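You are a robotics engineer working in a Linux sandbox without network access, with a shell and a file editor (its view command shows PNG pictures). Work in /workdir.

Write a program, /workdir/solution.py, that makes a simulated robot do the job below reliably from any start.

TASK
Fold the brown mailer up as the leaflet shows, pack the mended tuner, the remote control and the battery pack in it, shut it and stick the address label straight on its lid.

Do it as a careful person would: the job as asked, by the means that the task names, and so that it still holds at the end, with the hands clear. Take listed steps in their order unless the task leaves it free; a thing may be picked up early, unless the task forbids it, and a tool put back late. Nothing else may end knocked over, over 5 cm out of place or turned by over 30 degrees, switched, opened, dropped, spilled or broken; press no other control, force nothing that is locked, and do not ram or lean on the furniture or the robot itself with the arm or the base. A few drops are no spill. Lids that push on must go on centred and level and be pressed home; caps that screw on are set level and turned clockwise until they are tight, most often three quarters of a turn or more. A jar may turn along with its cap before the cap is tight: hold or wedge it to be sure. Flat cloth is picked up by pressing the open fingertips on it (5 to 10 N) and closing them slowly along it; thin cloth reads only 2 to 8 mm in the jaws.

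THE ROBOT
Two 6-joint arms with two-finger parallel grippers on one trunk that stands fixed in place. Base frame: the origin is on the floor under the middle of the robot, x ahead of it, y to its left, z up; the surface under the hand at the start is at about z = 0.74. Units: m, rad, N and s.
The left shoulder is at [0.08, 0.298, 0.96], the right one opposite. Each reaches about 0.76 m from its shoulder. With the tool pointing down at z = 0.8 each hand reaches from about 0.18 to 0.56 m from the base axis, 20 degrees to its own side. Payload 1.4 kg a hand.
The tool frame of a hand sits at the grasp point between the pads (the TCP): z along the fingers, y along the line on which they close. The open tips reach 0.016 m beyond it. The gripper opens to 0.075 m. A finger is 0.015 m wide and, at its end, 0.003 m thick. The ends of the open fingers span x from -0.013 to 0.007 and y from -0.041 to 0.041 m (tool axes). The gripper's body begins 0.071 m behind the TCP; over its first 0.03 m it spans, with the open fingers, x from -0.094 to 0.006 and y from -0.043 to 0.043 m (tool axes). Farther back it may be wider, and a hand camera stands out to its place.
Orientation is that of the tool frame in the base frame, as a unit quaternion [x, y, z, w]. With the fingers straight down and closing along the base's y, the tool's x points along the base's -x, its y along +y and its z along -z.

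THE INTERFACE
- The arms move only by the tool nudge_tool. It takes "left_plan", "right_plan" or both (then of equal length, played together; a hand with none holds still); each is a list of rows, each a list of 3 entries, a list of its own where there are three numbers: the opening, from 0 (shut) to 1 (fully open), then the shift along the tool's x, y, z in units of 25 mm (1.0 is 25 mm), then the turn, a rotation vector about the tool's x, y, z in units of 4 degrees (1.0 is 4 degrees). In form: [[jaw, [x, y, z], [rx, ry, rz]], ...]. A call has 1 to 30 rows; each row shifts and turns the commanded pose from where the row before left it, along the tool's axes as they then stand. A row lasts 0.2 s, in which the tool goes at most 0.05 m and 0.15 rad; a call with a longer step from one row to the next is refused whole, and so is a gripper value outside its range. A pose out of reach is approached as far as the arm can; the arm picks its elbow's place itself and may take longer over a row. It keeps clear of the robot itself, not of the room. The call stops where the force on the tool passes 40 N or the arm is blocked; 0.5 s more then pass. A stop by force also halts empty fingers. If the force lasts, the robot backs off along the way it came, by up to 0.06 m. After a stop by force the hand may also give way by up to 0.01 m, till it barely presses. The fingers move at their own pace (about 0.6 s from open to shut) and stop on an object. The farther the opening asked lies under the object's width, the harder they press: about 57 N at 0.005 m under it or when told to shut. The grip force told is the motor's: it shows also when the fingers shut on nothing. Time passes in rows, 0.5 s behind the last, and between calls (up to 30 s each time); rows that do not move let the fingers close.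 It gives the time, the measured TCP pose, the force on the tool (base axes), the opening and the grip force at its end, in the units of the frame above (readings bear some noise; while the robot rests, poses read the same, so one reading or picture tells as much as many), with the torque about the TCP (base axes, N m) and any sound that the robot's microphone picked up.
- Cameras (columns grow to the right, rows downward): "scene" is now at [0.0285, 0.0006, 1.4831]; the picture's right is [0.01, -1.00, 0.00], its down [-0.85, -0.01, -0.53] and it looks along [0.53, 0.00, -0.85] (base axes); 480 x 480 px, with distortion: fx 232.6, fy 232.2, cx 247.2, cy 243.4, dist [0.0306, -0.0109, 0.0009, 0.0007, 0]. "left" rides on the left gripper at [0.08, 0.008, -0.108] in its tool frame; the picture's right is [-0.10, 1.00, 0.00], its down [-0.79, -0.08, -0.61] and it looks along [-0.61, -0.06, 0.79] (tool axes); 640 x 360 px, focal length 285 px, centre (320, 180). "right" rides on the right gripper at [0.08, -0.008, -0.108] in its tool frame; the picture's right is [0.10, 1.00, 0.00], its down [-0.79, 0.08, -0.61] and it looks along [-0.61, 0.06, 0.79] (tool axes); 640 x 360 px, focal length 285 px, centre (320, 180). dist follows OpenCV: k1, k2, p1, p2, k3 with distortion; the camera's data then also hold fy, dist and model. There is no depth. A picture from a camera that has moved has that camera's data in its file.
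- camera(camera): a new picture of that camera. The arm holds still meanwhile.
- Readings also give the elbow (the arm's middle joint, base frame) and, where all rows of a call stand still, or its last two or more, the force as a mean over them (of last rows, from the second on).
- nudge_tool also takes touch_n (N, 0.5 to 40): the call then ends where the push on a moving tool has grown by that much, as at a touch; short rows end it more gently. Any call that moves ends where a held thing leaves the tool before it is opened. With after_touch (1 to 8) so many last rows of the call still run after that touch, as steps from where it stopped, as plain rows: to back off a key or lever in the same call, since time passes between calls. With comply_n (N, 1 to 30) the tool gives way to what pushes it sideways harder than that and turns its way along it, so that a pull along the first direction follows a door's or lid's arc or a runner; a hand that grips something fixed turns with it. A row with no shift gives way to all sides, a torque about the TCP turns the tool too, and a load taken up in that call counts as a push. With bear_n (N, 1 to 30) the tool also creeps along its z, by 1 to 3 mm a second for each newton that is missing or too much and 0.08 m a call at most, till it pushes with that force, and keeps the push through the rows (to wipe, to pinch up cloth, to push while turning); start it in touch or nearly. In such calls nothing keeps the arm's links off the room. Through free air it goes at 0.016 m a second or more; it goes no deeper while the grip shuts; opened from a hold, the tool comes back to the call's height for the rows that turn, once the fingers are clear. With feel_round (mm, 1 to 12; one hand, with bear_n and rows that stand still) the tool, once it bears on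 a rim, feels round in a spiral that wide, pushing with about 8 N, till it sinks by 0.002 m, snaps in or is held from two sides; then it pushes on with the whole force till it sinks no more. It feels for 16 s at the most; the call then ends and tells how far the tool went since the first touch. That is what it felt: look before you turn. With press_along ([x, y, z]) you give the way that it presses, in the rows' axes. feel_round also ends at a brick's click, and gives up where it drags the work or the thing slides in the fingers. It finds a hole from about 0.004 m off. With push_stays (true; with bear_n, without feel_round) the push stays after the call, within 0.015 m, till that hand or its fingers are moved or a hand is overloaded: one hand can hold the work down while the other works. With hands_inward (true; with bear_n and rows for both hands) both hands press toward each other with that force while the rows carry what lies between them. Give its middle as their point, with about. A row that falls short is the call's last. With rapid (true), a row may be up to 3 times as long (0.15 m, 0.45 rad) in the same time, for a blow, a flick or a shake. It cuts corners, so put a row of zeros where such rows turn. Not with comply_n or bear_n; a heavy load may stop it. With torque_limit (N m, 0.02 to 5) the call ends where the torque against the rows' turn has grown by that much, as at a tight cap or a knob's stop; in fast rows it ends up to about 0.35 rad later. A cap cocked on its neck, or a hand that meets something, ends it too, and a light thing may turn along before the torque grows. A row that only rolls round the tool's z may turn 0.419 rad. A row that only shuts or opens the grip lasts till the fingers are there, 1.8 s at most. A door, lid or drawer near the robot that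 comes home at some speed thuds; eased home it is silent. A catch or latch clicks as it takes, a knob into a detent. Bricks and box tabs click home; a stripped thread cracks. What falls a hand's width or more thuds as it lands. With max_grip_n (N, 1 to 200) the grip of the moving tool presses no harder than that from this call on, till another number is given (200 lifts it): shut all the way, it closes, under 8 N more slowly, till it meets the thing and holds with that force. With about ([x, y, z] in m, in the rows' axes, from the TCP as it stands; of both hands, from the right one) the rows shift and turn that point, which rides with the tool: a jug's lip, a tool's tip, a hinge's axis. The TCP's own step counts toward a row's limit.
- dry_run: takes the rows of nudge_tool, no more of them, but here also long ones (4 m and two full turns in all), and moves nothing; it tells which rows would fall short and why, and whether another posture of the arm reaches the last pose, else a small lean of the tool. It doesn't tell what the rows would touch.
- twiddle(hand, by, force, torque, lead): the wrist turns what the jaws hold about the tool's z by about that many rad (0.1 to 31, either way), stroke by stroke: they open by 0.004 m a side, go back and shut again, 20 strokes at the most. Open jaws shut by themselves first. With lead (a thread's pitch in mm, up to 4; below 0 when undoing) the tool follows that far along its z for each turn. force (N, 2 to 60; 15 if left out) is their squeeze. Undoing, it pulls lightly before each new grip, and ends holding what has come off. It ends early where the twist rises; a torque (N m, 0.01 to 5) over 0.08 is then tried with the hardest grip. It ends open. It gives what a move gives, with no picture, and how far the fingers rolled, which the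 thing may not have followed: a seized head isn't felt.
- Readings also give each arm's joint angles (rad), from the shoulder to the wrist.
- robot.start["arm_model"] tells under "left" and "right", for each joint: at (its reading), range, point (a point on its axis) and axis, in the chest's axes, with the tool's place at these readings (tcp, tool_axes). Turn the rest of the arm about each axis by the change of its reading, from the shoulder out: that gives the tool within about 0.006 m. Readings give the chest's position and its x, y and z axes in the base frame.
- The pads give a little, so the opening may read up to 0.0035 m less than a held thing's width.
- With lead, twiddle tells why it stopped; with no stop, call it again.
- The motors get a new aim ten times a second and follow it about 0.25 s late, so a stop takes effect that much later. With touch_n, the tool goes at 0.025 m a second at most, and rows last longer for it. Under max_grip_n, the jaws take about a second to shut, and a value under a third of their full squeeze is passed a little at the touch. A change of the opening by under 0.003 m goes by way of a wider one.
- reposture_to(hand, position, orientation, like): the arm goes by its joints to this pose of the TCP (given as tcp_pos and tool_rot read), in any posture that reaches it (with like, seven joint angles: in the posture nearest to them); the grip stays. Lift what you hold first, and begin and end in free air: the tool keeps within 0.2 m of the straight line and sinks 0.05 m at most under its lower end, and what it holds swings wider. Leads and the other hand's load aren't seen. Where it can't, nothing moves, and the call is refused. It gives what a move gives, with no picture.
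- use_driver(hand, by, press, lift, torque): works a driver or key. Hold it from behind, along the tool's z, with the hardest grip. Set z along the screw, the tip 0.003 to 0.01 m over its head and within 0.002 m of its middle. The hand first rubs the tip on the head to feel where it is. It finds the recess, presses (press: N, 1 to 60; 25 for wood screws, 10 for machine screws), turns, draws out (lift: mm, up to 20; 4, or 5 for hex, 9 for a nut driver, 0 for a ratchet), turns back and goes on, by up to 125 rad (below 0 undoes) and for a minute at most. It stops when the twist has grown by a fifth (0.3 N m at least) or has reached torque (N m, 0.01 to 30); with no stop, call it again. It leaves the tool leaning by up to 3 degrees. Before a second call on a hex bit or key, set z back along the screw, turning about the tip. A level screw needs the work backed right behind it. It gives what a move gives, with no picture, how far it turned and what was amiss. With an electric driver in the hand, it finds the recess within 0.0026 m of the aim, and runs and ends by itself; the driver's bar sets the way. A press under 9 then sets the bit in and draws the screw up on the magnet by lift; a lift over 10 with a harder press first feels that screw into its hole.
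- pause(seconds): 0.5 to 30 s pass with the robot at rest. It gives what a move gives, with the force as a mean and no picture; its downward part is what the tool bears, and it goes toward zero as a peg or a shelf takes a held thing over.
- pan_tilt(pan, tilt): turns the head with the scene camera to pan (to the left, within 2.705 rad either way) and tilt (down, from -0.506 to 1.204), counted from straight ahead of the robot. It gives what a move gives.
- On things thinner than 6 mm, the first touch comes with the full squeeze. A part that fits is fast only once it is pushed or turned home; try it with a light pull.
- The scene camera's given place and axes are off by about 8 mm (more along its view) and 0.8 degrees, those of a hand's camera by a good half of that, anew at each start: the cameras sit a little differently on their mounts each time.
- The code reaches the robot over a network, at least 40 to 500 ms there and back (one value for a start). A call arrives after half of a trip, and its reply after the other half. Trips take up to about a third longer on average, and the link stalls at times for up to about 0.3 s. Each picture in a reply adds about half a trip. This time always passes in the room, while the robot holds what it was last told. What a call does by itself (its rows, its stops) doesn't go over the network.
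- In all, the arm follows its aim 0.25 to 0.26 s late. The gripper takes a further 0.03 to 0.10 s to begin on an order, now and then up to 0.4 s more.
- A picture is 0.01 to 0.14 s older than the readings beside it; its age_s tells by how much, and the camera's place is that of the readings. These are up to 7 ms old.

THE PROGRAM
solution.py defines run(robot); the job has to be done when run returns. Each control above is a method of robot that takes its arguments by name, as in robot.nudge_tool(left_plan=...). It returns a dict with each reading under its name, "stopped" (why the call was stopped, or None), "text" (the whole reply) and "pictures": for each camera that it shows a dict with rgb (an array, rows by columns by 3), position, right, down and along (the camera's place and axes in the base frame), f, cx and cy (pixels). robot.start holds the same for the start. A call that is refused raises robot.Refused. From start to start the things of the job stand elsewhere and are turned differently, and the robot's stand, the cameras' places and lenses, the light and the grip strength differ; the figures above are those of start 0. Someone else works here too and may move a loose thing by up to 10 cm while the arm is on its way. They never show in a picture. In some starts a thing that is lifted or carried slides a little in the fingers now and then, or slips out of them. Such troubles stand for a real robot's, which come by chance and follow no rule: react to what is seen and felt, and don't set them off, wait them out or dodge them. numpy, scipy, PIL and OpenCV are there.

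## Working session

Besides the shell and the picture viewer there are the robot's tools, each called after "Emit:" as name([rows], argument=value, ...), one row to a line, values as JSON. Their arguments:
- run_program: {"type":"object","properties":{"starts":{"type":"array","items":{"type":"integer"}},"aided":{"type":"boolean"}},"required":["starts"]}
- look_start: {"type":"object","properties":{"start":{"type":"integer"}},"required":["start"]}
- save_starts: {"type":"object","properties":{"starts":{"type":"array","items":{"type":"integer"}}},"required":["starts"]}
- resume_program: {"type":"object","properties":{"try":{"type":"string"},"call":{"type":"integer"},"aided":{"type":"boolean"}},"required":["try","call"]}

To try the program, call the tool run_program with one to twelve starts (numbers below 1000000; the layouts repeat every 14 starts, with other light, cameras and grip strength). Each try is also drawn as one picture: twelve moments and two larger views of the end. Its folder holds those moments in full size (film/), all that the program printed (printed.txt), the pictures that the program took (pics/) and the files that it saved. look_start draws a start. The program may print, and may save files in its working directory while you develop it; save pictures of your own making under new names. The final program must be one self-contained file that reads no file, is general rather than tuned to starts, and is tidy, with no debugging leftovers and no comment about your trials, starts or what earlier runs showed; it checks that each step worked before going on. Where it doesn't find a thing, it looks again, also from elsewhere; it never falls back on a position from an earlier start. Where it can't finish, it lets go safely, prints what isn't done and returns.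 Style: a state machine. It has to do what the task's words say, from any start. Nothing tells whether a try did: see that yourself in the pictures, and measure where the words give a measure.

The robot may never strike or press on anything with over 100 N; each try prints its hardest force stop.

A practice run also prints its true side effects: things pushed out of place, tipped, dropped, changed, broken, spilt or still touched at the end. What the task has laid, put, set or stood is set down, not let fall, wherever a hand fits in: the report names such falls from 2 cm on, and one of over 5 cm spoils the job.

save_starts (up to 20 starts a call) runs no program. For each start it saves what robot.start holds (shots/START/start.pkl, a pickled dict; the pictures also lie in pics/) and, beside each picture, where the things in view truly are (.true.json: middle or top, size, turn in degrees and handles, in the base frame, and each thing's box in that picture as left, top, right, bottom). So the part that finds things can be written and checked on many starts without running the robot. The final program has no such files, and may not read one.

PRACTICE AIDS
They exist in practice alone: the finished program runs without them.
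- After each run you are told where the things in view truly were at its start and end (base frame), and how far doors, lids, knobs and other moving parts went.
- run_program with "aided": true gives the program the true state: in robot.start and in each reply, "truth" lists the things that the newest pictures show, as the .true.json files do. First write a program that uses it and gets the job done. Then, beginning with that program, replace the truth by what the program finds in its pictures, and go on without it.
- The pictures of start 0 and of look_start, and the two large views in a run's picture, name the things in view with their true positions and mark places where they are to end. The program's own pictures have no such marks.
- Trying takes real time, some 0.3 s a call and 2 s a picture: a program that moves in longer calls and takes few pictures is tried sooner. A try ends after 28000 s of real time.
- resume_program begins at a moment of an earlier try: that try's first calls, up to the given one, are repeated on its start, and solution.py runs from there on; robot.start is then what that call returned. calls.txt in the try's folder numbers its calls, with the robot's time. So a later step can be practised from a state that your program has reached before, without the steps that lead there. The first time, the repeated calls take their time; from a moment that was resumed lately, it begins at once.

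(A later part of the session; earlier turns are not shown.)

```bash
cd /workdir && cat src/c_blank.py; for e in 19 20 23 24 25; do echo "#### exp$e"; cat src/exp$e.py; done
```

```text
# ---------------------------------------------------------------- the flat blank
# The mailer's own axes: u from the front wall to the lid, v to the left, origin under the middle of its floor.

CARD = 0.003
SLOT = 0.0045


def crease_list():
    """The creases, cuts and slots of the flat blank: two ends and the width of the dark band."""
    lines = [((u, -half), (u, half), 0.006) for u, half in ((-0.064, 0.096), (0.064, 0.096), (0.1377, 0.088), (0.262, 0.084))]
    for s in (1, -1):
        lines += [((-0.058, s * 0.103), (0.058, s * 0.103), 0.006), ((-0.056, s * 0.18), (0.056, s * 0.18), 0.012),
                  ((-0.126, s * 0.1002), (-0.072, s * 0.1002), 0.006), ((0.072, s * 0.1002), (0.126, s * 0.1002), 0.006),
                  ((0.146, s * 0.092), (0.254, s * 0.092), 0.006)]
        for t in (1, -1):
            lines += [((t * 0.0662, s * 0.11), (t * 0.0662, s * 0.154), 0.002), ((t * 0.022, s * 0.0968), (t * 0.045, s * 0.0968), SLOT)]
    return lines


def crease_pieces(length):
    """The creases cut in short pieces: middles, directions, widths."""
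    pieces = []
    for a, b, width in crease_list():
        a, b = vec(*a, CARD), vec(*b, CARD)
        n = max(1, round(np.linalg.norm(b - a) / length))
        pieces += [(a + (b - a) * (i + 0.5) / n, unit(b - a), width) for i in range(n)]
    return [np.array(column) for column in zip(*pieces)]


class Frame:
    def __init__(self, origin, yaw):
        self.o, self.yaw, self.R = np.array(origin, float), yaw, rot(Z, yaw)

    def out(self, points):
        return self.o + np.asarray(points, float) @ self.R.T

    def into(self, points):
        return (np.asarray(points, float) - self.o) @ self.R


def brownness(rgb):
    """Where a picture shows card or wood."""
    r, g, b = cv2.GaussianBlur(rgb, (0, 0), 1.0).astype(np.float32).transpose(2, 0, 1) + 1
    return (r > 1.25 * b) & (r > 1.02 * g) & (g > 1.1 * b) & (r > 55)


def log_grey(view):
    """Log brightness; not a number where the picture is not brown."""
    grey = np.log(view.rgb.astype(np.float32) @ np.float32([0.35, 0.55, 0.1]) + 4)
    grey[~ndimage.binary_erosion(ndimage.binary_closing(brownness(view.rgb), iterations=3))] = np.nan
    return grey


def darkness_map(view, frame, us, vs, step):
    """Narrow dark bands, seen from above on a grid in a frame."""
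    u, v = np.meshgrid(np.arange(*us, step), np.arange(*vs, step), indexing="ij")
    points = frame.out(np.stack([u, v, np.full_like(u, CARD)], -1))
    grey = view.warp(points, log_grey(view))
    known = np.isfinite(grey) & view.inside(view.project(points), 2)
    grey, weight = np.where(known, grey, 0).astype(np.float32), known.astype(np.float32)

    def blur(size):
        return cv2.GaussianBlur(grey, (0, 0), size / step) / (cv2.GaussianBlur(weight, (0, 0), size / step) + 1e-6)

    return np.clip(blur(0.006) - blur(0.002), -0.03, 0.03) * weight


def match_creases(view, near, reach, turns):
    """The blank's frame by a search within reach of near, and how well the creases match there."""
    step, us, vs = 0.002, vec(-0.13, 0.28), vec(-0.2, 0.2)
    shape = (len(np.arange(*us, step)), len(np.arange(*vs, step)))
    drawn, card = np.zeros(shape, np.float32), np.zeros(shape, np.float32)

    def cell(p):
        return round((p[1] - vs[0]) / step), round((p[0] - us[0]) / step)

    for a, b, width in crease_list():
        cv2.line(drawn, cell(a), cell(b), 1.0, max(2, round(width / step) - 1))
    for a, b in (((-0.125, -0.14), (0.125, 0.14)), ((-0.055, -0.2), (0.055, 0.2)), ((0.1, -0.1), (0.28, 0.1))):
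        cv2.rectangle(card, cell(a), cell(b), 1.0, -1)
    pattern = (cv2.GaussianBlur(drawn, (0, 0), 1.2) - cv2.GaussianBlur(drawn, (0, 0), 3.5)) * card
    best = (-1.0, near)
    for turn in turns:
        frame = Frame(near.o, near.yaw + turn)
        dark = darkness_map(view, frame, us + [-reach, reach], vs + [-reach, reach], step)
        energy = cv2.matchTemplate(dark * dark, card, cv2.TM_CCORR) + 2e-5 * card.sum()
        score = cv2.matchTemplate(dark, pattern, cv2.TM_CCORR) / np.sqrt(energy * (pattern ** 2).sum())
        i, j = np.unravel_index(score.argmax(), score.shape)
        if score[i, j] > best[0]:
            best = (score[i, j], Frame(frame.out([i * step - reach, j * step - reach, 0]), frame.yaw))
    return best[1], best[0]


def find_creases(view, frame, reach, length=0.02):
    """Pieces of crease near where a frame puts them: their middles and directions, and the pixels where they are seen."""
    middles, ways, widths = crease_pieces(length)
    across = np.abs(np.cross(Z, ways))
    step = 0.0005
    offsets = np.arange(-reach - 0.024, reach + 0.0241, step)
    along = np.linspace(-0.45, 0.45, 15) * length
    points = frame.out(middles[:, None, None] + along[None, :, None, None] * ways[:, None, None]
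                       + offsets[None, None, :, None] * across[:, None, None])
    flat = points.reshape(-1, len(offsets), 3)
    grey = np.where(view.inside(view.project(flat), 2), view.warp(flat, log_grey(view)), np.nan)
    dips = []
    for width, profile in zip(widths, grey.reshape(points.shape[:3]).mean(1)):
        gap = round((0.5 * width + 0.002) / step)
        smooth = ndimage.gaussian_filter1d(profile, 0.2 * width / step, truncate=2)
        before, after = np.roll(smooth, gap) - smooth, np.roll(smooth, -gap) - smooth
        dip = np.nan_to_num((before + after) / 2 - 0.25 * np.maximum(np.abs(before - after) - 0.1, 0), nan=-1)
        dips.append(dip / 0.06 * (dip < 0.25) if width > 0.005 else dip / 0.1)
    dips = np.array(dips)
    guess = np.zeros(len(dips))
    if reach > 0.004:
        votes = np.clip(dips - 0.2, 0, np.where(widths > 0.005, 1, 2)[:, None])
        for axis in (0, 1):
            group = across[:, axis] > 0.5
            guess[group] = best_shear(votes[group], middles[group], offsets, reach)
    near = np.where(np.abs(offsets - guess[:, None]) <= min(reach, 0.004), dips, -1)
    rows, k = np.arange(len(near)), near.argmax(1).clip(1, len(offsets) - 2)
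    good = (near[rows, k] > 0.4) & (np.minimum(near[rows, k - 1], near[rows, k + 1]) > 0) & (widths != SLOT)
    return middles[good], ways[good], view.project(frame.out(middles + offsets[k, None] * across))[good]


def best_shear(votes, middles, offsets, reach):
    """The offsets, linear over the blank, that collect the most votes."""
    step = offsets[1] - offsets[0]
    weight = votes.max(1) + 1e-6
    places = middles[:, :2] - np.average(middles[:, :2], 0, weight)
    slopes = np.linspace(-1, 1, 17) * min(0.08, 4 * reach)
    a, b, c = np.meshgrid(slopes, slopes, np.arange(-reach, reach, 2 * step), indexing="ij")
    trials = np.c_[a.ravel(), b.ravel()] @ places.T + c.reshape(-1, 1)
    index = np.rint((trials - offsets[0]) / step).astype(int).clip(0, len(offsets) - 1)
    return trials[votes[np.arange(len(votes)), index].sum(1).argmax()]


def line_misses(view, frame, seen, p=None, R=None):
    """By how many pixels the seen pieces lie beside their lines."""
    middles, ways, pixels = seen
    a = view.project(frame.out(middles), p, R)
    d = view.project(frame.out(middles + 0.002 * ways), p, R) - a
    return (d[:, 0] * (pixels - a)[:, 1] - d[:, 1] * (pixels - a)[:, 0]) / (np.linalg.norm(d, axis=1) + 1e-9)


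# ---------------------------------------------------------------- the arms' true geometry

class HandView(View):
    """A hand camera's picture, placed by the arm's corrected geometry."""

    def __init__(self, picture, arm):
        super().__init__(picture)
        p, R, _ = arm.fk(arm.q)
        self.arm, self.q, self.width = arm, arm.q - PLAY * arm.way, arm.width
        self.on_tool = R.T @ (self.p - p), R.T @ self.R
        self.place()

    def mounted(self):
        return self.on_tool[0] + self.arm.mount[:3], expm(self.arm.mount[3:]) @ self.on_tool[1]

    def place(self):
        p, R, _ = self.arm.true_fk(self.q)
        place, axes = self.mounted()
        self.p, self.R = p + R @ place, R @ axes


def finger_corners(width):
    return np.array([[0.0065, s * (width / 2 + 0.0012), 0.0] for s in (1, -1)])


def find_fingertips(views):
    """Pixels of the two fingers' corners, from pictures with the same opening."""
    view = views[0]
    grey = np.percentile([v.rgb[..., 0] for v in views], 70, axis=0).astype(np.float32)
    found = []
    for x, y in view.project(finger_corners(view.width), *view.mounted()).astype(int):
        patch = cv2.resize(grey[y - 20:y + 20, x - 20:x + 20], None, fx=4, fy=4, interpolation=cv2.INTER_CUBIC)
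        labels, _ = ndimage.label(patch < (np.percentile(patch, 2) + np.percentile(patch, 70)) / 2)
        rows, columns = np.nonzero(labels == np.bincount(labels[labels > 0]).argmax())
        top = rows < rows.min() + 6
        found.append((vec(columns[top].mean() + 0.5, rows.min()) / 4 - 0.5) + [x - 20, y - 20])
    return np.array(found)


def fit_arms(views, frame, tips):
    """Fits the arms' errors and the blank's frame to the creases and fingertips seen; gives the frame."""
    first = {view.arm: view for view in views}

    def apply(x):
        for arm, errors in zip(first, x[3:].reshape(len(first), -1)):
            if not np.array_equal(errors, arm.errors):
                arm.set_errors(errors.copy())
                for view in views:
                    if view.arm is arm:
                        view.place()
        blank = Frame(frame.o + [x[0], x[1], 0], frame.yaw + np.degrees(x[2]))
        return blank, np.concatenate([line_misses(view, blank, view.seen) for view in views])

    def misses(x):
        out = [apply(x)[1] * weights, x[:3] / [0.03, 0.03, 0.05]]
        for arm, view in first.items():
            out.append((arm.errors - ERROR_GUESS) / ERROR_SPREAD)
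            if arm in tips:
                out.append(2 * (view.project(finger_corners(view.width), *view.mounted()) - tips[arm]).ravel())
        return np.concatenate(out)

    x, weights = np.concatenate([np.zeros(3)] + [arm.errors for arm in first]), 0.4
    for scale in (20.0, 4.0, 2.0, 1.5, 1.5):
        x = newton_step(misses, x)
        blank, missed = apply(x)
        weights = 0.4 / np.sqrt(1 + (missed / scale) ** 4)
    for arm in first:
        arm.goal = Pose(*arm.true_fk(arm.q_goal)[:2], arm.goal.jaw)
    return blank
#### exp19
def wing(j,A,th,lid,ph,al,jaw=0.0,push=(0,0,0),out=0.0):
    s=A.side
    return j.on(('wing',s),{'back':th,'lid':lid,('wing',s):ph},(0.187+out*sind(al),s*(0.122+out*cosd(al)),0.0015),ori(-s*(90+al),90,-s*90),jaw,push)
def run(robot):
    j=resume(robot,'014_start12/ck_cal');retrack(j)
    L,R=j.left,j.right
    hold=j.at((0.19,-0.02,0.004),ori(45,35))
    j.move({R:hold.but(0.05*Z),L:j.at((0.2,0.14,0.06),ori(0,15),0.075)},speed=0.2)
    j.hold_down(R,hold,12)
    j.pry(L,vec(0.208,0.092,0),Y,0.065,0.114,rot(X,-10)@ori(0,18),35)
    show(j,'pried');j.let_up(R);retrack(j)
    hold=j.at((-0.01,0.04,0.004),ori(55,30))
    Rs=placement(('wing',1),{('wing',1):35})[0]@ori(-65,90,-90);f=-np.sign(Rs[2,1])
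    j.move({R:hold.but(0.03*Z),L:j.at((0.18,0.18,0.05),Rs,0.04,finger=f)},speed=0.2)
    j.hold_down(R,hold,14);ck(j,'pried')
    j.move({L:j.at((0.185,0.17,0.007),Rs,0.04,finger=f)},speed=0.08)
    j.move({L:j.at((0.19,0.122,0.007),Rs,0.04,finger=f)},speed=0.05);show(j,'under');j.look(L)
    j.move({L:wing(j,L,0,0,35,-25,0.01)},{L:wing(j,L,0,0,35,-25)},speed=0.03,rest=6,max_grip_n=12);show(j,f'pinch {L.width}')
    for th,ph,al in ((15,32,-22),(30,28,-15),(50,22,-5),(70,12,12),(85,5,25),(97,0,30)):
        j.move({L:wing(j,L,th,min(10,th/3),ph,al,push=(0,sind(ph)*-0,crease_moment(th,0.2)/0.12))},speed=0.06);show(j,f'carry{th}')
    j.look();ck(j,'up')
#### exp20
def wing(j,A,th,lid,ph,al,jaw=0.0,push=(0,0,0),out=0.0,extra=(0,0,0)):
    s=A.side;out-=0.014
    P=j.on(('wing',s),{'back':th,'lid':lid,('wing',s):ph},(0.192+out*sind(al),s*(0.134+out*cosd(al)),0.0015),ori(-s*(90+al),90,-s*90),jaw,push)
    P.push=P.push+j.box.R@vec(*extra);return P
def run(robot):
    j=resume(robot,'033_start12/ck_pried');retrack(j)
    L,R=j.left,j.right
    Rs=placement(('wing',1),{('wing',1):35})[0]@ori(-65,90,-90);f=-np.sign(Rs[2,1])
    j.move({L:j.at((0.185,0.17,0.007),Rs,0.04,finger=f)},speed=0.08)
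    j.move({L:j.at((0.195,0.122,0.009),Rs,0.04,finger=f)},speed=0.05);show(j,'under')
    j.move({L:wing(j,L,0,0,35,-25,0.01)},{L:wing(j,L,0,0,35,-25)},speed=0.03,rest=6,max_grip_n=12);show(j,f'pinch {L.width}')
    j.move(*[{L:wing(j,L,th,min(10,th/3),ph,al,push=(0,0,crease_moment(th,0.2)/0.12))} for th,ph,al in ((15,32,-22),(30,28,-15),(50,22,-5),(70,12,12),(85,5,25),(97,0,30))],speed=0.06);show(j,'up')
    j.move({L:wing(j,L,88,3,0,30,extra=(-1.5,0,-4))},max_grip_n=60,rest=3);show(j,'eased')
    j.let_up(R);show(j,'holder off')
    j.move({R:j.at((-0.03,-0.1,0.08),ori(55,35,30),0.05)},{R:wing(j,R,88,3,0,30,0.05,out=0.06)},speed=0.15);retrack(j)
    j.move({R:wing(j,R,88,3,0,30,0.05)},speed=0.08);j.look();j.look(R)
    j.move({R:wing(j,R,88,3,0,30)},rest=5,max_grip_n=60);show(j,f'both {L.width} {R.width}');ck(j,'both')
    def both(th,lid,extra=(0,0,0)): return {A:wing(j,A,th,lid,0,30,extra=extra) for A in (L,R)}
    j.move(both(82,0));show(j,'easy')
    j.box=Frame([0.45,0,TABLE],0);j.move(both(82,0),speed=0.06);show(j,'moved');retrack(j)
    for th,lid,ex in ((85,3,(-1.5,0,-5)),(100,8,(-2,0,-5)),(115,10,(-1.5,0,-3.5)),(130,12,(-1,0,-2.5))):
        j.move(both(th,lid,ex),speed=0.06);show(j,f'over{th}')
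    j.look()
    for th,lid,ex in ((110,6,(-1,0,-2)),(90,0,(0,0,-1))):
        j.move(both(th,lid,ex),speed=0.06);show(j,f'back{th}')
    j.move({A:A.goal.but(jaw=0.05) for A in (L,R)},rest=4);show(j,'free');ck(j,'back')
#### exp23
def wing(j,A,th,lid,ph,al,jaw=0.0,push=(0,0,0),out=0.0,extra=(0,0,0)):
    s=A.side;out-=0.014
    P=j.on(('wing',s),{'back':th,'lid':lid,('wing',s):ph},(0.192+out*sind(al),s*(0.134+out*cosd(al)),0.0015),ori(-s*(90+al),90,-s*90),jaw,push)
    P.push=P.push+j.box.R@vec(*extra);return P
def run(robot):
    j=resume(robot,'034_start12/ck_both')
    L,R=j.left,j.right
    def both(th,lid,extra=(0,0,0),ph=0,al=30,**k): return {A:wing(j,A,th,lid,ph,al,extra=extra,**k) for A in (L,R)}
    j.move(both(82,0))
    j.box=Frame([0.47,0,TABLE],0);j.move(both(82,0),speed=0.06);show(j,'moved');retrack(j)
    j.move(*[both(th,lid,ex) for th,lid,ex in ((85,3,(-1.5,0,-5)),(100,8,(-2,0,-5)),(115,10,(-1.5,0,-3.5)),(130,12,(-1,0,-2.5)))],speed=0.06);show(j,'over')
    j.move(both(145,12,(-0.7,0,-2.5),ph=-8),speed=0.04);show(j,'over')
    j.take(j.robot.pause(seconds=15));j.look();show(j,'held')
    j.move(*[both(th,lid,ex) for th,lid,ex in ((130,10,(-1,0,-2)),(110,6,(-1,0,-2)),(90,0,(0,0,-1)),(82,0,(0,0,-1)))],speed=0.06)
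    j.move({A:A.goal.but(jaw=0.07) for A in (L,R)},rest=5,max_grip_n=200);show(j,f'free {L.width}')
    j.move({A:A.goal.but(-0.06*A.goal.R[:,2]) for A in (L,R)});j.look();show(j,'off','')
    retrack(j)
    hold=j.at((0.015,0.04,0.004),ori(-90,40),0.06)
    def edge(deg=0,pitch=-8,along=0,down=0,beyond=0,above=0,tilt=12,jaw=0.075):
        Rp=rot(Y,-tilt)@ori(90,pitch)
        ray,n=vec(-cosd(deg),0,sind(deg)),vec(sind(deg),0,cosd(deg))
        return j.at(vec(-0.064,-0.035,0)+(0.073+beyond)*ray+above*Z+0.006*Rp[:,0],Rp,jaw,crease_moment(deg,0.2)/0.073*n-along*ray-down*Z,np.sign(-Rp[0,1]))
    j.move({L:j.at((-0.01,0.17,0.1),ori(-80,45,-45),0.06),R:j.at((-0.06,-0.17,0.1),ori(80,35,45),0.075)},{L:hold.but(0.03*Z),R:edge(beyond=0.005,above=0.03)},speed=0.2)
    j.hold_down(L,hold,13);show(j,'hold')
    j.move({R:edge(beyond=0.005,above=0.008)});j.move({R:edge(beyond=0.005)},speed=0.02)
    j.move(*[{R:edge(0,-8,a,d)} for a,d in ((1,0),(1,7),(2,0),(2,7),(4,5),(5,0))],speed=0.04);show(j,'in','r');j.look(R)
    for deg,pitch in ((3,8),(6,22),(9,35),(18,35),(30,35)):
        j.move({R:edge(deg,pitch,5.5)},speed=0.03);show(j,f'arc{deg}','r')
    j.look(R)
#### exp24
def run(robot):
    j=resume(robot,'037_start12',89)
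    L,R=j.left,j.right
    def edge(deg=0,pitch=0,along=0,down=0,beyond=0,above=0,jaw=0.075):
        Rp=rot(Y,-tilt)@ori(90,pitch)
        ray,n=vec(-cosd(deg),0,sind(deg)),vec(sind(deg),0,cosd(deg))
        return j.at(vec(-0.064,-0.035,0)+(0.073+beyond)*ray+above*Z+0.006*Rp[:,0],Rp,jaw,crease_moment(deg,0.2)/0.073*n-along*ray-down*Z,np.sign(-Rp[0,1]))
    for i,(tilt,F,sp) in enumerate(((12,5,0.12),(12,5,0.24),(5,5,0.12),(12,3,0.12),(20,5,0.12),(12,7,0.12),(5,7,0.2),(30,5,0.12))):
        if i:
            j.move({R:edge(beyond=0.005,above=0.008)});j.move({R:edge(beyond=0.005)},speed=0.02)
            j.move(*[{R:edge(0,0,a,d)} for a,d in ((1,0),(1,7),(2,0),(2,7),(F-1,5),(F,2))],speed=0.04);show(j,'in','r')
        j.move(*[{R:edge(d,0,F)} for d in (15,30)],speed=sp);show(j,f'{tilt,F,sp}','r')
        j.move({R:edge(15,0,3)},{R:edge(15,beyond=0.012).but()});retrack(j)
        if TR['brown mailer front wall']['now']>3: break
#### exp25
def ear(j,A,t,wall,ph,r=0.04,load=1.0,jaw=0.0):
    s=A.side;name='front' if t<0 else 'back'
    Rp,sh=placement((name+' ear',s),{name:wall,(name+' ear',s):ph})
    p=Rp@vec(t*0.108,s*(0.1005+r),-0.003)+sh
    return j.at(p,ori(-s*(80 if t<0 else 88),48),jaw,load*crease_moment(max(ph,0),0.067)/r*Rp[:,2])
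def run(robot):
    j=resume(robot,'039_start12',116)
    L,R=j.left,j.right;retrack(j)
    def edge(deg,pitch,along,tilt,jaw,lag,beyond=0,down=0):
        Rp=rot(Y,-tilt)@ori(90,pitch)
        ray,n=vec(-cosd(deg),0,sind(deg)),vec(sind(deg),0,cosd(deg))
        return j.at(vec(-0.064,-0.04,0)+(0.073+beyond)*ray-lag*Z,Rp,jaw,crease_moment(deg,0.2)/0.073*n-along*ray-down*Z,np.sign(-Rp[0,1]))
    j.move({R:edge(0,0,0,35,0.04,-0.012,0.008)});j.move({R:edge(0,0,0,35,0.04,-0.001,0.006)},speed=0.02)
    j.move({R:edge(0,0,3,35,0.04,-0.002,-0.003)},{R:edge(10,0,5,35,0.04,0.008,-0.005)},{R:edge(25,5,5,35,0.04,0.01,-0.006)},speed=0.04);show(j,'25')
    j.move({R:edge(42,10,4,30,0.04,0.011,-0.004)},{R:edge(55,15,3,22,0.04,0.013,-0.003)},speed=0.06);show(j,'55')
    j.move({R:edge(70,28,2,12,0.03,0.018)},{R:edge(88,38,1,3,0.025,0.026)},speed=0.06);show(j,'88')
    hold=j.at((-0.064,-0.04,0.047),ori(90,38),0,(3,0,0))
    j.move({R:hold},rest=4,max_grip_n=60);show(j,f'pinch {R.width}')
    if R.width<0.001 and not hasattr(robot,'adopt'): return
    j.move({R:hold.but(push=(0,0,-8))});j.let_up(L,0.06);show(j,'holder off')
    j.move({L:j.at((-0.02,0.19,0.07),ori(-85,48))},{L:ear(j,L,-1,90,-15,0.09,0)},{L:ear(j,L,-1,90,-25,0.045)},speed=0.15);j.look();retrack(j);show(j,'ready')
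    j.move(*[{L:ear(j,L,-1,90,ph)} for ph in (0,30,60,90,120)],speed=0.05);show(j,'ear')
    j.move(*[{L:ear(j,L,-1,90,ph,load=l)} for ph,l in ((90,0.5),(60,0))],{L:j.at((0,0.19,0.045),ori(-85,48))},{L:ear(j,L,1,76,-15,0.09,0)},{L:ear(j,L,1,76,-30,0.047)});retrack(j);show(j,'ready')
    j.move(*[{L:ear(j,L,1,w,ph)} for w,ph in ((77,0),(79,30),(80,60),(78,90),(76,120))],speed=0.05);show(j,'ear')
    j.move(*[{L:ear(j,L,1,76,ph,load=l)} for ph,l in ((90,0.5),(60,0))],{L:j.at((0,0.19,0.05),ori(-85,48))});j.look();show(j,'done')
```

```bash
cd /workdir && cat mock.py clear.py lib.py; ls runs/055_start12 runs/055_start12/film runs/055_start12/pics; cat runs/055_start12/log.txt | head -30
```

```text
"""Kinematic stand-in for the robot: catches crashes and reach problems offline."""
import sys, pickle, json, runpy, os, numpy as np
from scipy.spatial.transform import Rotation as Rot
sys.path.insert(0,'/workdir/src')
import kin
class Mock:
    class Refused(Exception): pass
    def __init__(s,n):
        s.start=pickle.load(open(f'/workdir/shots/{n}/start.pkl','rb'))
        T={}
        for c in ['scene','left','right']:
            for t in json.load(open(f'/workdir/shots/{n}/pics/000_{c}.true.json'))['things']: T[t['name']]=t
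        s.truth=list(T.values()); s.start['truth']=s.truth
        s.K={h:kin.Kin(s.start,h) for h in('left','right')}
        s.q={h:k.q0.copy() for h,k in s.K.items()}; s.qc={h:k.q0.copy() for h,k in s.K.items()}
        s.c={h:k.fk(k.q0) for h,k in s.K.items()}; s.w={h:0.075 for h in s.K}; s.t=0; s.calls=0
    def adopt(s,j):
        s.j=j;s.truth=[]
        for h,a in j.arms.items():
            s.q[h]=a.q.copy();s.qc[h]=a.q.copy();s.c[h]=(a.sent.p.copy(),a.sent.R.copy())
    def rep(s):
        r={'stopped':None,'text':'t: 0','t':s.t,'truth':s.truth,'pictures':{}}
        for h in s.K:
            r[h+'_joint angles']=list(np.insert(s.q[h],2,0)); r[h+'_gripper_width']=s.w[h]; r[h+'_ft_force']=[0,0,0]; r[h+'_torque']=[0,0,0]; r[h+'_gripper_force']=0
            p,R=s.K[h].fk(s.q[h]); r[h+'_tcp_pos']=list(p); r[h+'_tool_rot']=list(Rot.from_matrix(R).as_quat())
        return r
    def nudge_tool(s,**kw):
        s.calls+=1
        n=max(len(kw.get(h+'_plan',[])) for h in s.K);assert n<=30;worst={}
        for i in range(n):
            for h in s.K:
                if not kw.get(h+'_plan'): continue
                j,d,w=kw[h+'_plan'][i]
                d=np.array(d)*0.025;w=np.radians(np.array(w)*4)
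                assert np.linalg.norm(d)<=0.05 and np.linalg.norm(w)<=0.15 and 0<=j<=1
                p,R=s.c[h]; s.c[h]=(p+R@d,R@Rot.from_rotvec(w).as_matrix()); s.w[h]=j*0.075
                s.qc[h],e=s.K[h].ik(*s.c[h],s.qc[h],8)
                f=np.array([0.005,0.0165+0.016*np.sin(s.qc[h][1]),0.0175,0.015,0.0125,0.0125])
                s.q[h]=np.clip(s.q[h],s.qc[h]-f,s.qc[h]+f)
            for k,v in s.margins(kw,i==n-1).items(): worst[k]=min(v,worst.get(k,1))
        w=' '.join(f'{k}:{v*1000:.0f}' for k,v in worst.items() if v<0.02)
        if w: s.say('   !! margin',w)
        s.t+=0.2*n+0.9
        for h in s.K: s.q[h]=s.j.arms[h].q_goal.copy()
        return s.rep()
    def margins(s,kw,last):
        S={};o={};D=lambda a,b:np.linalg.norm(a[:,None]-b,axis=2).min()
        slab=lambda v:np.hypot(np.maximum(v[:,0]-0.15,0),np.maximum(np.maximum(v[:,2]-0.89,0.81-v[:,2]),0)).min()
        def sk(h,q):
            p,R,pts,_=s.K[h].fk(q,True)
            return (np.vstack([np.linspace(pts[i],pts[i+1],12) for i in (2,3,4)]),np.linspace(pts[5],p,8),(p+R@[0.085,0,-0.119])[None])
        for h in s.K:
            S[h]=sk(h,s.qc[h]);o[h[0]+'body']=min(slab(S[h][0])-0.068,slab(S[h][2])-0.03)
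        P=[(S['left'],S['right'])]+[(S[h],sk(k,s.j.arms[k].q_goal)) for h,k in (('left','right'),('right','left')) if kw.get(h+'_plan') and (last or not kw.get(k+'_plan'))]
        o['arms']=min(D(a[0],b[0]) for a,b in P)-0.1;o['hand-arm']=min(min(D(a[0],b[1]),D(a[1],b[0])) for a,b in P)-0.09;o['cam-arm']=min(min(D(a[0],b[2]),D(a[2],b[0])) for a,b in P)-0.06
        return o
    def pause(s,seconds): s.t+=seconds; return s.rep()
    def reposture_to(s,**k): return s.rep()
    def pan_tilt(s,**k): return s.rep()
    def camera(s,camera): return {'stopped':None,'text':'taken','truth':s.truth,'pictures':{camera:s.start['pictures'][camera]}}
if __name__=='__main__':
    np.seterr(all="ignore")
    os.makedirs('/tmp/mock',exist_ok=True); os.chdir('/tmp/mock')
    m=Mock(int(sys.argv[1])); g={'__name__':'sol'}; exec(compile(open('/workdir/solution.py').read(),'/workdir/solution.py','exec'),g)
    def measure(j):
        t=g['TR']['brown mailer'];j.box=g['Frame']([*t['centre'][:2],.74],t['yaw']+90)
    g['Job'].measure_arms=measure; g['cal_report']=lambda j:0
    m.say=g['print'];init=g['Body'].__init__
    def hook(j,r): m.j=j;init(j,r)
    g['Body'].__init__=hook
    sys.path.insert(0,'/workdir');import clear
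    OBS=clear.obstacles(int(sys.argv[1]))
    mv=g['Body'].move;aims=g['Arm'].aims;rec={}
    def aims2(a,poses,lead):
        q=a.q_goal
        for p in poses: q=a.solve(p.p,p.R,q)[0];rec.setdefault(a,[]).append((q,p.jaw))
        return aims(a,poses,lead)
    def move(j,*k,**o):
        rec.clear();r=mv(j,*k,**o);n=max(len(v) for v in rec.values());worst=(99,)
        for i in sorted(set(list(range(0,n,2))+[n-1])):
            st=[rec[a][i] if a in rec else (a.q_goal,a.goal.jaw) for a in j.arms.values()]
            if np.linalg.norm(np.subtract(*[a.fk(q)[0] for a,(q,w) in zip(j.arms.values(),st)]))>0.4: continue
            c=clear.near(*[{k:v[::2] for k,v in clear.armparts(a,q,w).items()} for a,(q,w) in zip(j.arms.values(),st)],0.025)
            if c: worst=min(worst,c[0]+(f'{i+1}/{n}',))
        if worst[0]<99: m.say('   !! hands',*worst)
        worst=(99,)
        for a,v in rec.items():
            for i in sorted(set(list(range(0,n,3))+[n-1])):
                c=clear.room({k:p[::2] for k,p in clear.armparts(a,*v[i]).items()},OBS)
                if c: worst=min(worst,c[0]+(a.hand[0],f'{i+1}/{n}',))
        if worst[0]<99: m.say('   !! room',*worst)
        return r
    g['Body'].move=move;g['Arm'].aims=aims2
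    if 'resume(robot' in open('/workdir/solution.py').read().split('def run(')[-1]: m.start['truth']=[]
    g['run'](m)
    print('time',round(m.t),'calls',m.calls); out=[]
    for l in open('log.txt'):
        if '!!' in l: out.append(l.strip()[3:60].replace('margin ',''))
        elif out: print(l.split(':')[0].strip()[:30],'<-','; '.join(out));out=[]
    if out: print('end <-','; '.join(out))
"""offline clearance tool"""
from lib import *
from scipy.spatial import cKDTree
def fill(poly,step):
    poly=np.array(poly,float);lo,hi=poly.min(0),poly.max(0)
    g=np.stack(np.meshgrid(np.arange(lo[0],hi[0]+1e-9,step),np.arange(lo[1],hi[1]+1e-9,step)),-1).reshape(-1,2)
    c=(poly*1e4).astype(np.float32)
    g=g[[cv2.pointPolygonTest(c,(float(a*1e4),float(b*1e4)),False)>=0 for a,b in g]]
    e=[np.linspace(a,b,int(np.linalg.norm(b-a)/step*1.5)+2) for a,b in zip(poly,np.roll(poly,-1,0))]
    return np.vstack([g]+e)
def boxpts(lo,hi,step=0.006):
    ax=[np.linspace(a,b,max(2,int((b-a)/step)+1)) for a,b in zip(lo,hi)]
    g=np.stack(np.meshgrid(*ax),-1).reshape(-1,3)
    return g[(np.isclose(g,lo)|np.isclose(g,hi)).any(1)]
def cyl(a,b,r,step=0.007):
    a,b=np.array(a,float),np.array(b,float);w=unit(b-a);e=unit(np.cross(w,[0.3,0.5,0.81]));f=np.cross(w,e)
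    t=np.linspace(0,2*np.pi,max(4,int(2*np.pi*r/step)),endpoint=False);ring=np.outer(np.cos(t),e)+np.outer(np.sin(t),f)
    return np.vstack([p+r*ring for p in np.linspace(a,b,int(np.linalg.norm(b-a)/step)+2)]+[p+k*r*ring for p in (a,b) for k in (0.33,0.66)])
_F=fill(np.array([(6,0),(-6,0),(-40,37),(-60,51),(-94,62),(-94,75),(6,75)])/1000,0.003)
def handparts(jaw):
    o={}
    for s,n in ((1,'f+'),(-1,'f-')):
        o[n]=np.vstack([np.c_[_F[:,0],s*(jaw/2+k*(0.003+0.27*_F[:,1])),-_F[:,1]] for k in (0,0.5,1)])
    o['plate']=boxpts((-0.094,-0.043,-0.1),(0.006,0.043,-0.075))
    o['motor']=cyl((-0.044,0,-0.1),(-0.044,0,-0.215),0.029)
    o['cam']=np.vstack([boxpts((0.07,-0.02,-0.15),(0.102,0.02,-0.118)),cyl((-0.015,0,-0.138),(0.07,0,-0.138),0.004)])
    return o
def armparts(arm,q,jaw):
    p,R,J=arm.true_fk(q);o={k:p+v@R.T for k,v in handparts(jaw).items()}
    Rr,t=np.eye(3),np.zeros(3);pts=[];qq=q+arm.offset
    for i in range(6):
        pt=Rr@arm.points[i]+t;pts.append(pt);Rr=Rr@expm(arm.axes[i]*(qq[i]-arm.q0[i]));t=pt-Rr@arm.points[i]
    w=p+R@vec(-0.044,0,-0.185);a4=J[3:,3];p4=pts[3]+a4*(a4@(w-pts[3]));p3=pts[2]+a4*(a4@(w-pts[2]));d=unit(p4-w)
    o['wrist']=np.vstack([cyl(w+0.03*d,p4,0.03),cyl(p4-0.035*a4,p4+0.035*a4,0.033)]);o['fore']=cyl(p4,p3,0.03,0.012)
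    return o
_P={k:np.c_[f,np.full(len(f),CARD/2)] for k,v in PANELS.items() for f in [fill(v[3][:,:2],0.003)]}
def boxparts(B,folds): return {(k if isinstance(k,str) else k[0]+'+-'[k[1]<0]):B.out(folded(k,folds,v)) for k,v in _P.items()}
def near(A,Bp,limit):
    out=[]
    for kb,b in Bp.items():
        T=cKDTree(b)
        for ka,a in A.items():
            d=T.query(a,distance_upper_bound=limit)[0].min()
            if d<limit: out.append((round(d*1000),ka,kb))
    return sorted(out)
def report(tag,B,folds,key,limit=0.012,skip=()):
    parts={};s=tag;W=[]
    for arm,pose in key.items():
        q,miss=arm.solve(pose.p,pose.R)
        if miss>0.002:
            for q0 in ([0,.55,1.5,.9,1.57,0],[0,.8,1.7,-.5,1.57,0]):
                q2,m2=arm.solve(pose.p,pose.R,np.array(q0,float))
                if m2<miss-0.001:q,miss=q2,m2;s+=' JUMP'
        arm.q_goal=q;A=parts[arm]=armparts(arm,q,pose.jaw)
        s+=f' | {arm.hand[0]} q{np.degrees(q).round().astype(int)}'+(f' MISS{miss*1000:.0f}' if miss>0.002 else '')
        s+=''.join(f' {a}/{b}:{d}' for d,a,b in near(A,boxparts(B,folds),limit) if not(a[0]=='f' and a!='fore' and b in skip))
        for k,v in A.items():
            z=v[:,2].min()-TABLE
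            if z<(0.025 if k not in('f+','f-') else -0.001): s+=f' {k}/table:{z*1000:.0f}'
        w=pose.p+pose.R@vec(-0.044,0,-0.185);c=pose.p+pose.R@vec(0.085,0,-0.135);W.append((w,c))
        if w[0]<0.26: s+=f' wrist@{w[0]*1000:.0f},{w[2]*1000:.0f}'
        if c[0]<0.21: s+=f' cam@{c[0]*1000:.0f},{c[2]*1000:.0f}'
    if len(parts)==2:
        n=near(*parts.values(),0.03);N=np.linalg.norm
        if N(W[0][0]-W[1][0])<0.19: s+=f' ww{N(W[0][0]-W[1][0])*1000:.0f}'
        cw=min(N(W[0][0]-W[1][1]),N(W[0][1]-W[1][0]))
        if cw<0.13: s+=f' cw{cw*1000:.0f}'
        if n:s+=f' || hands {n[0]}'
    print(s)
def nominal():
    st=pickle.load(open('/workdir/shots/12/start.pkl','rb'));return Arm(st,'left'),Arm(st,'right')
def on(B,panel,folds,p,R,jaw=0.003):
    Rp,t=placement(panel,folds);return Pose(B.out(Rp@vec(*p)+t),B.R@Rp@R,jaw)

def obstacles(n):
    T=shot(n)[1];O={}
    for k in ('mended tuner','remote control','battery pack'):
        if k in T: t=T[k];O[k.split()[0]]=(Frame(t['centre'],t['yaw']),vec(*t['size'])/2)
    t=T['address label'];F=Frame([*t['centre'][:2],0.7775],t['yaw']+90)
    O['feeder']=(Frame(F.out([0.021,0,0]),F.yaw),vec(0.071,0.06,0.0375))
    O['table']=(Frame([0.7,0,0.64],0),vec(0.58,1,0.1))
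    return O
def room(parts,O,limit=0.015):
    out=[]
    for kb,(F,h) in O.items():
        for ka,p in parts.items():
            if kb=='table' and ka in('f+','f-'): continue
            d=np.abs(F.into(p))-h;d=(np.linalg.norm(np.maximum(d,0),axis=1)+np.minimum(d.max(1),0)).min()
            if d<limit: out.append((round(d*1000),ka,kb))
    return sorted(out)
"""offline access to the program's code: from lib import *"""
import os,sys
os.makedirs('/tmp/lib',exist_ok=True); _d=os.getcwd(); os.chdir('/tmp/lib')
import glob as _g
_src=''.join(open(f).read() for f in sorted(_g.glob('/workdir/src/[a-z]_*.py'))+['/workdir/src/dev.py'])
exec(compile(_src,'src','exec')); os.chdir(_d); print=_print
def save(img,name='/workdir/v/a.png'):
    if os.path.exists(name): os.remove(name)
    cv2.imwrite(name,np.ascontiguousarray(img[...,::-1]) if img.ndim==3 else img)
def grid(ims,cols):
    h=max(i.shape[0] for i in ims);w=max(i.shape[1] for i in ims);rows=-(-len(ims)//cols)
    o=np.zeros((rows*h,cols*w,3),np.uint8)
    for k,i in enumerate(ims):
        if i.ndim==2:i=np.dstack([i]*3)
        o[k//cols*h:k//cols*h+i.shape[0],k%cols*w:k%cols*w+i.shape[1]]=i
    return o
import json
def shot(n):
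    st=pickle.load(open(f'/workdir/shots/{n}/start.pkl','rb'));T={}
    for c in ['scene','left','right']:
        for t in json.load(open(f'/workdir/shots/{n}/pics/000_{c}.true.json'))['things']: T[t['name']]=t
    t=T['brown mailer'];return st,T,Frame([*t['centre'][:2],0.74],t['yaw']+90)
def topview(v,B,us,vs,step,z=0.0):
    u,w=np.meshgrid(np.arange(us[1],us[0],-step),np.arange(vs[1],vs[0],-step),indexing='ij')
    return v.warp(B.out(np.stack([u,w,np.full_like(u,z)],-1))).copy()
runs/055_start12:
calls.txt
cks.pkl
film
film.png
log.txt
pics
printed.txt
solution.py

runs/055_start12/film:
00_354s.png
01_354s.png
02_374s.png
03_374s.png
04_394s.png
05_394s.png
06_404s.png
07_404s.png
08_425s.png
09_425s.png
10_425s.png
11_425s.png

runs/055_start12/pics:
237_scene.json
237_scene.png
239_scene.json
239_scene.png
   !! heard: click, click
#176 390s 4: box(428,1,741) y-4 t0 B=89 lfe=92 rfe=90 lbe=92 rbe=90 lo=4 ro=90 rt=80 ri=99 | l(9,93,10)e(-3,13,-2)r(0,1,1)F(4,1,6) r(25,-104,14)e(-10,-5,-4)r(-1,2,1)F(-4,-0,10)
#177 392s 10: box(428,1,741) y-4 t0 B=89 lfe=92 rfe=90 lbe=92 rbe=90 lo=4 ro=90 rt=86 ri=94 | l(9,93,10)e(-3,13,-2)r(0,1,1)F(2,2,6) r(23,-104,11)e(-12,-5,-7)r(-1,3,1)F(-1,1,14)
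#178 394s 18: box(428,1,741) y-4 t0 B=89 lfe=92 rfe=90 lbe=92 rbe=90 lo=4 ro=90 rt=91 ri=88 | l(9,93,10)e(-3,13,-2)r(0,1,1)F(3,2,7) r(19,-105,8)e(-16,-5,-10)r(-1,4,1)F(1,2,22)
#179 396s squeeze 0.0088: box(427,-1,741) y-4 t0 B=89 lfe=92 rfe=90 lbe=92 rbe=90 lo=4 ro=90 rt=92 ri=88 | l(9,91,10)e(-3,11,-2)r(0,1,1)F(3,2,8) r(17,-103,7)e(-18,-3,-11)r(-0,5,2)F(-1,-1,22)
#180 398s open 0.0295: box(427,-2,741) y-4 t0 B=89 lfe=92 rfe=90 lbe=92 rbe=90 lo=4 ro=90 rt=92 ri=87 | l(9,91,10)e(-3,11,-2)r(0,1,1)F(2,1,7) r(17,-97,7)e(-18,3,-11)r(0,5,2)F(0,3,22)
#181 400s off: box(423,-8,742) y-6 t0 lfe=92 rfe=90 lbe=91 rbe=90 lo=4 ro=90 rt=89 ri=90 rw=-1 | l(8,85,10)e(-5,4,-2)r(-0,1,0)F(2,-1,6) r(32,-100,107)e(-3,-1,-3)r(-0,1,1)F(-2,-1,-3)
t: 400.3
left_tcp_pos: [0.4356, 0.088, 0.7596]
left_tool_rot: [0.009, 0.953, -0.004, 0.303]
left_ft_force: [1.8, -0.8, 5.9]
left_torque: [0.02, 0.09, 0.1]
left_gripper_width: 0.0022
left_gripper_force: 50.0
left_joint angles: [0.588, 0.627, 0.0, 2.035, -0.061, 1.885, 0.482]
left_elbow: [0.2051, 0.203, 1.174]
right_tcp_pos: [0.4391, -0.0991, 0.8613]
right_tool_rot: [0.032, 0.958, 0.017, 0.285]
right_ft_force: [-2.0, -0.4, -3.0]
right_torque: [0.06, -0.04, 0.03]
right_gripper_width: 0.0297
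right_gripper_force: 0.1
right_joint angles: [0.541, 0.382, 0.0, 1.908, 0.333, 1.843, 0.536]
right_elbow: [0.162, -0.2391, 1.205]
right joints allow a turn about the tool's z of: [1.571, -2.618]
chest position: [-0.0001, -0.0001, 0.9599]
chest axes: [[1.0, 0.0, 0.0001], [0.0, 1.0, 0.0], [-0.0001, 0.0, 1.0]]
head pan, tilt: [-0.002, 1.052] ['stopped', 'text', 't', 'left_tcp_pos', 'left_tool_rot', 'left_ft_force', 'left_torque', 'left_gripper_width', 'left_gripper_force', 'left_joint angles', 'left_elbow', 'right_tcp_pos', 'right_tool_rot', 'right_ft_force', 'right_torque', 'right_gripper_width', 'right_gripper_force', 'right_joint angles', 'right_elbow', "right joints allow a turn about the tool's z of", 'chest position', 'chest axes', 'head pan, tilt', 'truth', 'pictures']
#184 404s free: box(423,-7,741) y-5 t0 Lid=2 lfe=73 lbe=78 rbe=90 lo=3 ro=90 rt=89 ri=90 lw=1 rw=-1 B~87 | l(14,81,111)e(1,1,-1)r(0,0,-0)F(0,1,-2) r(33,-100,108)e(-2,-1,-2)r(-1,1,0)F(-0,-1,-2)
#186 425s later: box(424,-8,742) y-4 t0 B=86 Lid=2 lfe=73 lbe=77 rbe=90 ro=90 rt=89 ri=90 lw=1 rw=-1 | l(15,79,114)e(3,-2,2)r(0,-0,-0)F(-0,0,-2) r(36,-100,111)e(1,-0,1)r(-0,0,0)F(1,0,-2)
```

```bash
cd /workdir; tail -32 runs/044_start12/solution.py; tail -12 src/exp31.py; cat runs/054_start12/log.txt | cut -c1-260
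```

```text
def side(s,lean,pitch): return rot(X,-s*lean)@ori(0,pitch)
def ear(j,A,t,wall,ph,r=0.046,load=1.0,jaw=0.0):
    s=A.side;name='front' if t<0 else 'back'
    Rp,sh=placement((name+' ear',s),{name:wall,(name+' ear',s):ph})
    p=Rp@vec(t*0.082,s*(0.1005+r),-0.005)+sh;p[2]=max(p[2],0.018)
    return j.at(p,ori(-s*80,48) if t<0 else side(s,np.interp(ph,(0,90,115,150),(56,68,68,50)),np.interp(ph,(30,110,150),(5,30,50))),jaw,load*crease_moment(max(ph,0),0.067)/r*Rp[:,2])
def run(robot):
    j=resume(robot,'043_start12',134)
    L,R=j.left,j.right;retrack(j)
    def hold(down,tip=0,roll=0,wall=90):
        T=rot(X,roll)@rot(Y,tip);h=vec(0.064,-0.103,0);W=rot(Y,wall-90)
        return j.at(h+T@(vec(-0.064,-0.036,0)+W@vec(0,0,0.049)-h),T@W@ori(90,38),0,(0,0,-down))
    j.move(*[{L:ear(j,L,1,w,ph)} for w,ph in ((75,135),(75,155))],speed=0.05);show(j,'ear')
    j.move(*[{L:ear(j,L,1,76,ph,load=l)} for ph,l in ((120,0.6),(90,0.2),(70,0))],{L:j.at((0.01,0.19,0.04),side(1,60,15))},{L:j.at((-0.02,0.272,0.03),side(1,50,20))});retrack(j);show(j,'off')
    j.move({R:hold(1,14,4,72),L:j.at((-0.02,0.272,0.009),side(1,50,20))},speed=0.05);show(j,'lifted')
    j.move({L:j.at((-0.02,0.23,0.009),side(1,50,20))},speed=0.05);show(j,'under')
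    def roll(al,be,a,b,gap=0,load=1):
        f={('outer',1):al,('top',1):min(be,90),('inner',1):max(be-90,0)}
        Lp=folded(('inner',1),f,(0,0.1833+b,-0.0015));Tp=folded(('outer',1),f,(0,0.1766-a,-gap))
        d=Tp-Lp;lean=np.degrees(np.arctan2(-d[2],d[1]))
        return j.at((Lp+Tp)/2,side(1,lean,25),np.linalg.norm(d),load*vec(0,-3,0))
    def single(al,lean,r=0.058):
        f={('outer',1):al}
        return j.at(folded(('outer',1),f,(0,0.103+r,-0.004)),side(1,lean,25),0,2.5*placement(('outer',1),f)[0][:,2])
    j.move({R:hold(8,wall=72),L:j.at((-0.01,0.215,0.018),side(1,55,20))},speed=0.05);retrack(j)
    j.move({R:hold(8,wall=72),L:single(20,55)},speed=0.05);show(j,'20')
    j.move({L:single(45,60)},speed=0.05);show(j,'45');j.look(R)
    j.move({L:single(68,65)},{L:single(90,68,0.054)},speed=0.05);show(j,'90');j.look(R)
    j.move({R:hold(8)},speed=0.05);show(j,'wall');retrack(j)
    for k in ((90,40,0.02,0.042),(90,90,0.022,0.045),(90,120,0.026,0.048),(90,150,0.035,0.048),(90,180,0.045,0.045)):
        j.move({L:roll(*k)},speed=0.04,max_grip_n=40);show(j,f'{k[:2]} w{L.width}');j.look(R)
    j.look()
def side(s,lean,pitch): return rot(X,-s*lean)@ori(0,pitch)
def run(robot):
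    j=resume(robot,'050_start12',137)
    L,R=j.left,j.right;retrack(j)
    def P(u,z,jaw,push=(0,0,0),v=0.1005): return j.at((u,v,z),side(1,0,40),jaw,push)
    for g in (2,4):
        j.move({L:P(0.033,0.036,0.02)},{L:P(0.033,0.036,0.008)},rest=3,max_grip_n=200,speed=0.05);show(j,f'near {L.width}')
        j.move({L:P(0.033,0.036,0.0)},rest=8,max_grip_n=g,speed=0.03);show(j,f'light {L.width} {j.reply["left_gripper_force"]}')
        j.move({L:P(0.012,0.016,0.0,(-2,0,-3))},speed=0.03);show(j,f'pulled {L.width}')
        j.move({L:P(0.01,0.01,0.0,(-4,0,-6))},speed=0.03);show(j,f'pulled {L.width}')
        j.move({L:P(0.01,0.01,0.0,(-7,0,-10))},speed=0.03);show(j,f'pulled {L.width}');j.look(R)
   !! miss right 0.0033 [-0.2522  0.396   1.9484  0.4674  0.9854 -0.0107]
#161 361s leaned: box(432,-20,770) y-2 t16 F=89 B=89 lfe=89 lbe=89 lo=16 lw=1 | l(11,105,11)e(-1,2,-2)r(0,0,1)F(5,-3,6) r(31,-267,98)e(0,-1,-2)r(0,0,-0)F(4,-3,-2)
#163 364s under: box(433,-20,771) y-2 t16 F=89 B=89 lfe=89 lbe=89 lo=16 | l(10,105,10)e(-2,2,-2)r(0,1,1)F(5,-1,6) r(18,-225,47)e(-2,-0,-3)r(-0,1,-0)F(-0,-1,2)
#164 366s 10: box(428,-18,757) y-4 t9 B=89 lfe=89 lbe=89 rbe=88 lo=9 ro=8 rt=8 ri=8 | l(10,107,11)e(-2,4,-1)r(2,1,-1)F(-3,3,16) r(6,-190,39)e(6,-5,-3)r(-1,-1,-1)F(1,-5,4)
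#165 368s 42: box(427,-19,741) y-4 t0 B=89 lfe=90 rfe=89 lbe=90 rbe=88 lo=4 ro=38 rt=2 ri=1 | l(12,98,11)e(-2,4,-1)r(1,1,-0)F(-6,6,15) r(5,-168,46)e(9,-6,5)r(0,-1,-1)F(2,-6,3)
#166 370s 75: box(422,-12,742) y-5 t0 lfe=91 rfe=89 lbe=91 rbe=88 lo=4 ro=72 rt=1 ri=-3 rw=1 | l(7,103,10)e(-5,3,-2)r(0,1,0)F(3,-0,6) r(-10,-121,59)e(-0,2,5)r(1,0,1)F(1,-2,1)
#167 372s 40: box(426,-7,743) y-5 t1 lfe=92 rfe=90 lbe=91 rbe=90 lo=4 ro=90 rt=10 rw=1 | l(9,107,11)e(-3,6,-1)r(-0,1,0)F(2,2,8) r(-12,-105,63)e(-2,-14,-19)r(-3,5,-4)F(2,-8,-6)
#168 374s (90, 70) w0.0612: box(428,1,741) y-4 t0 lfe=92 rfe=93 lbe=92 rbe=92 lo=4 ro=90 rt=59 ri=10 rw=1 | l(9,102,10)e(-3,13,-2)r(1,1,2)F(2,3,9) r(-4,-84,75)e(6,-2,-0)r(-1,-1,-1)F(0,-2,-1)
#169 377s (90, 95) w0.0568: box(428,1,741) y-4 t0 lfe=92 rfe=90 lbe=92 rbe=90 lo=4 ro=90 rt=83 ri=10 rw=1 | l(9,102,10)e(-3,13,-2)r(1,1,2)F(3,2,7) r(-6,-71,67)e(4,7,3)r(1,-0,0)F(-2,-3,2)
#170 379s (90, 120) w0.0519: box(428,1,741) y-4 t0 F=89 lfe=92 rfe=90 lbe=92 rbe=90 lo=4 ro=90 rt=100 ri=16 | l(9,102,10)e(-4,13,-2)r(1,2,1)F(2,2,8) r(-6,-70,54)e(4,9,3)r(2,-0,0)F(-1,-3,3)
#171 381s (90, 150) w0.0352: box(428,1,741) y-4 t0 F=89 lfe=92 rfe=90 lbe=92 rbe=90 lo=4 ro=90 rt=99 ri=52 | l(9,102,10)e(-4,13,-2)r(1,2,1)F(3,2,7) r(-5,-82,39)e(5,6,2)r(1,-1,-0)F(-3,-5,3)
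#172 383s (90, 180) w0.0143: box(428,1,741) y-4 t0 F=89 lfe=92 rfe=90 lbe=92 rbe=90 lo=4 ro=90 rt=73 ri=98 | l(9,102,10)e(-3,13,-2)r(0,1,2)F(4,2,6) r(-5,-87,40)e(5,12,11)r(3,-1,0)F(0,0,6)
#173 384s shut 0.0088: box(428,1,741) y-4 t0 F=89 lfe=92 rfe=90 lbe=92 rbe=90 lo=4 ro=90 rt=78 ri=102 | l(9,101,10)e(-3,13,-2)r(0,1,2)F(3,2,7) r(-6,-91,40)e(4,8,10)r(2,-0,0)F(3,3,3)
#174 386s open 0.0398: box(428,1,741) y-4 t0 B=89 lfe=92 rfe=90 lbe=92 rbe=90 lo=4 ro=90 rt=80 ri=100 | l(9,102,10)e(-4,13,-2)r(0,1,2)F(3,2,8) r(-12,-103,27)e(-2,-4,-3)r(-0,1,-0)F(1,-0,1)
```

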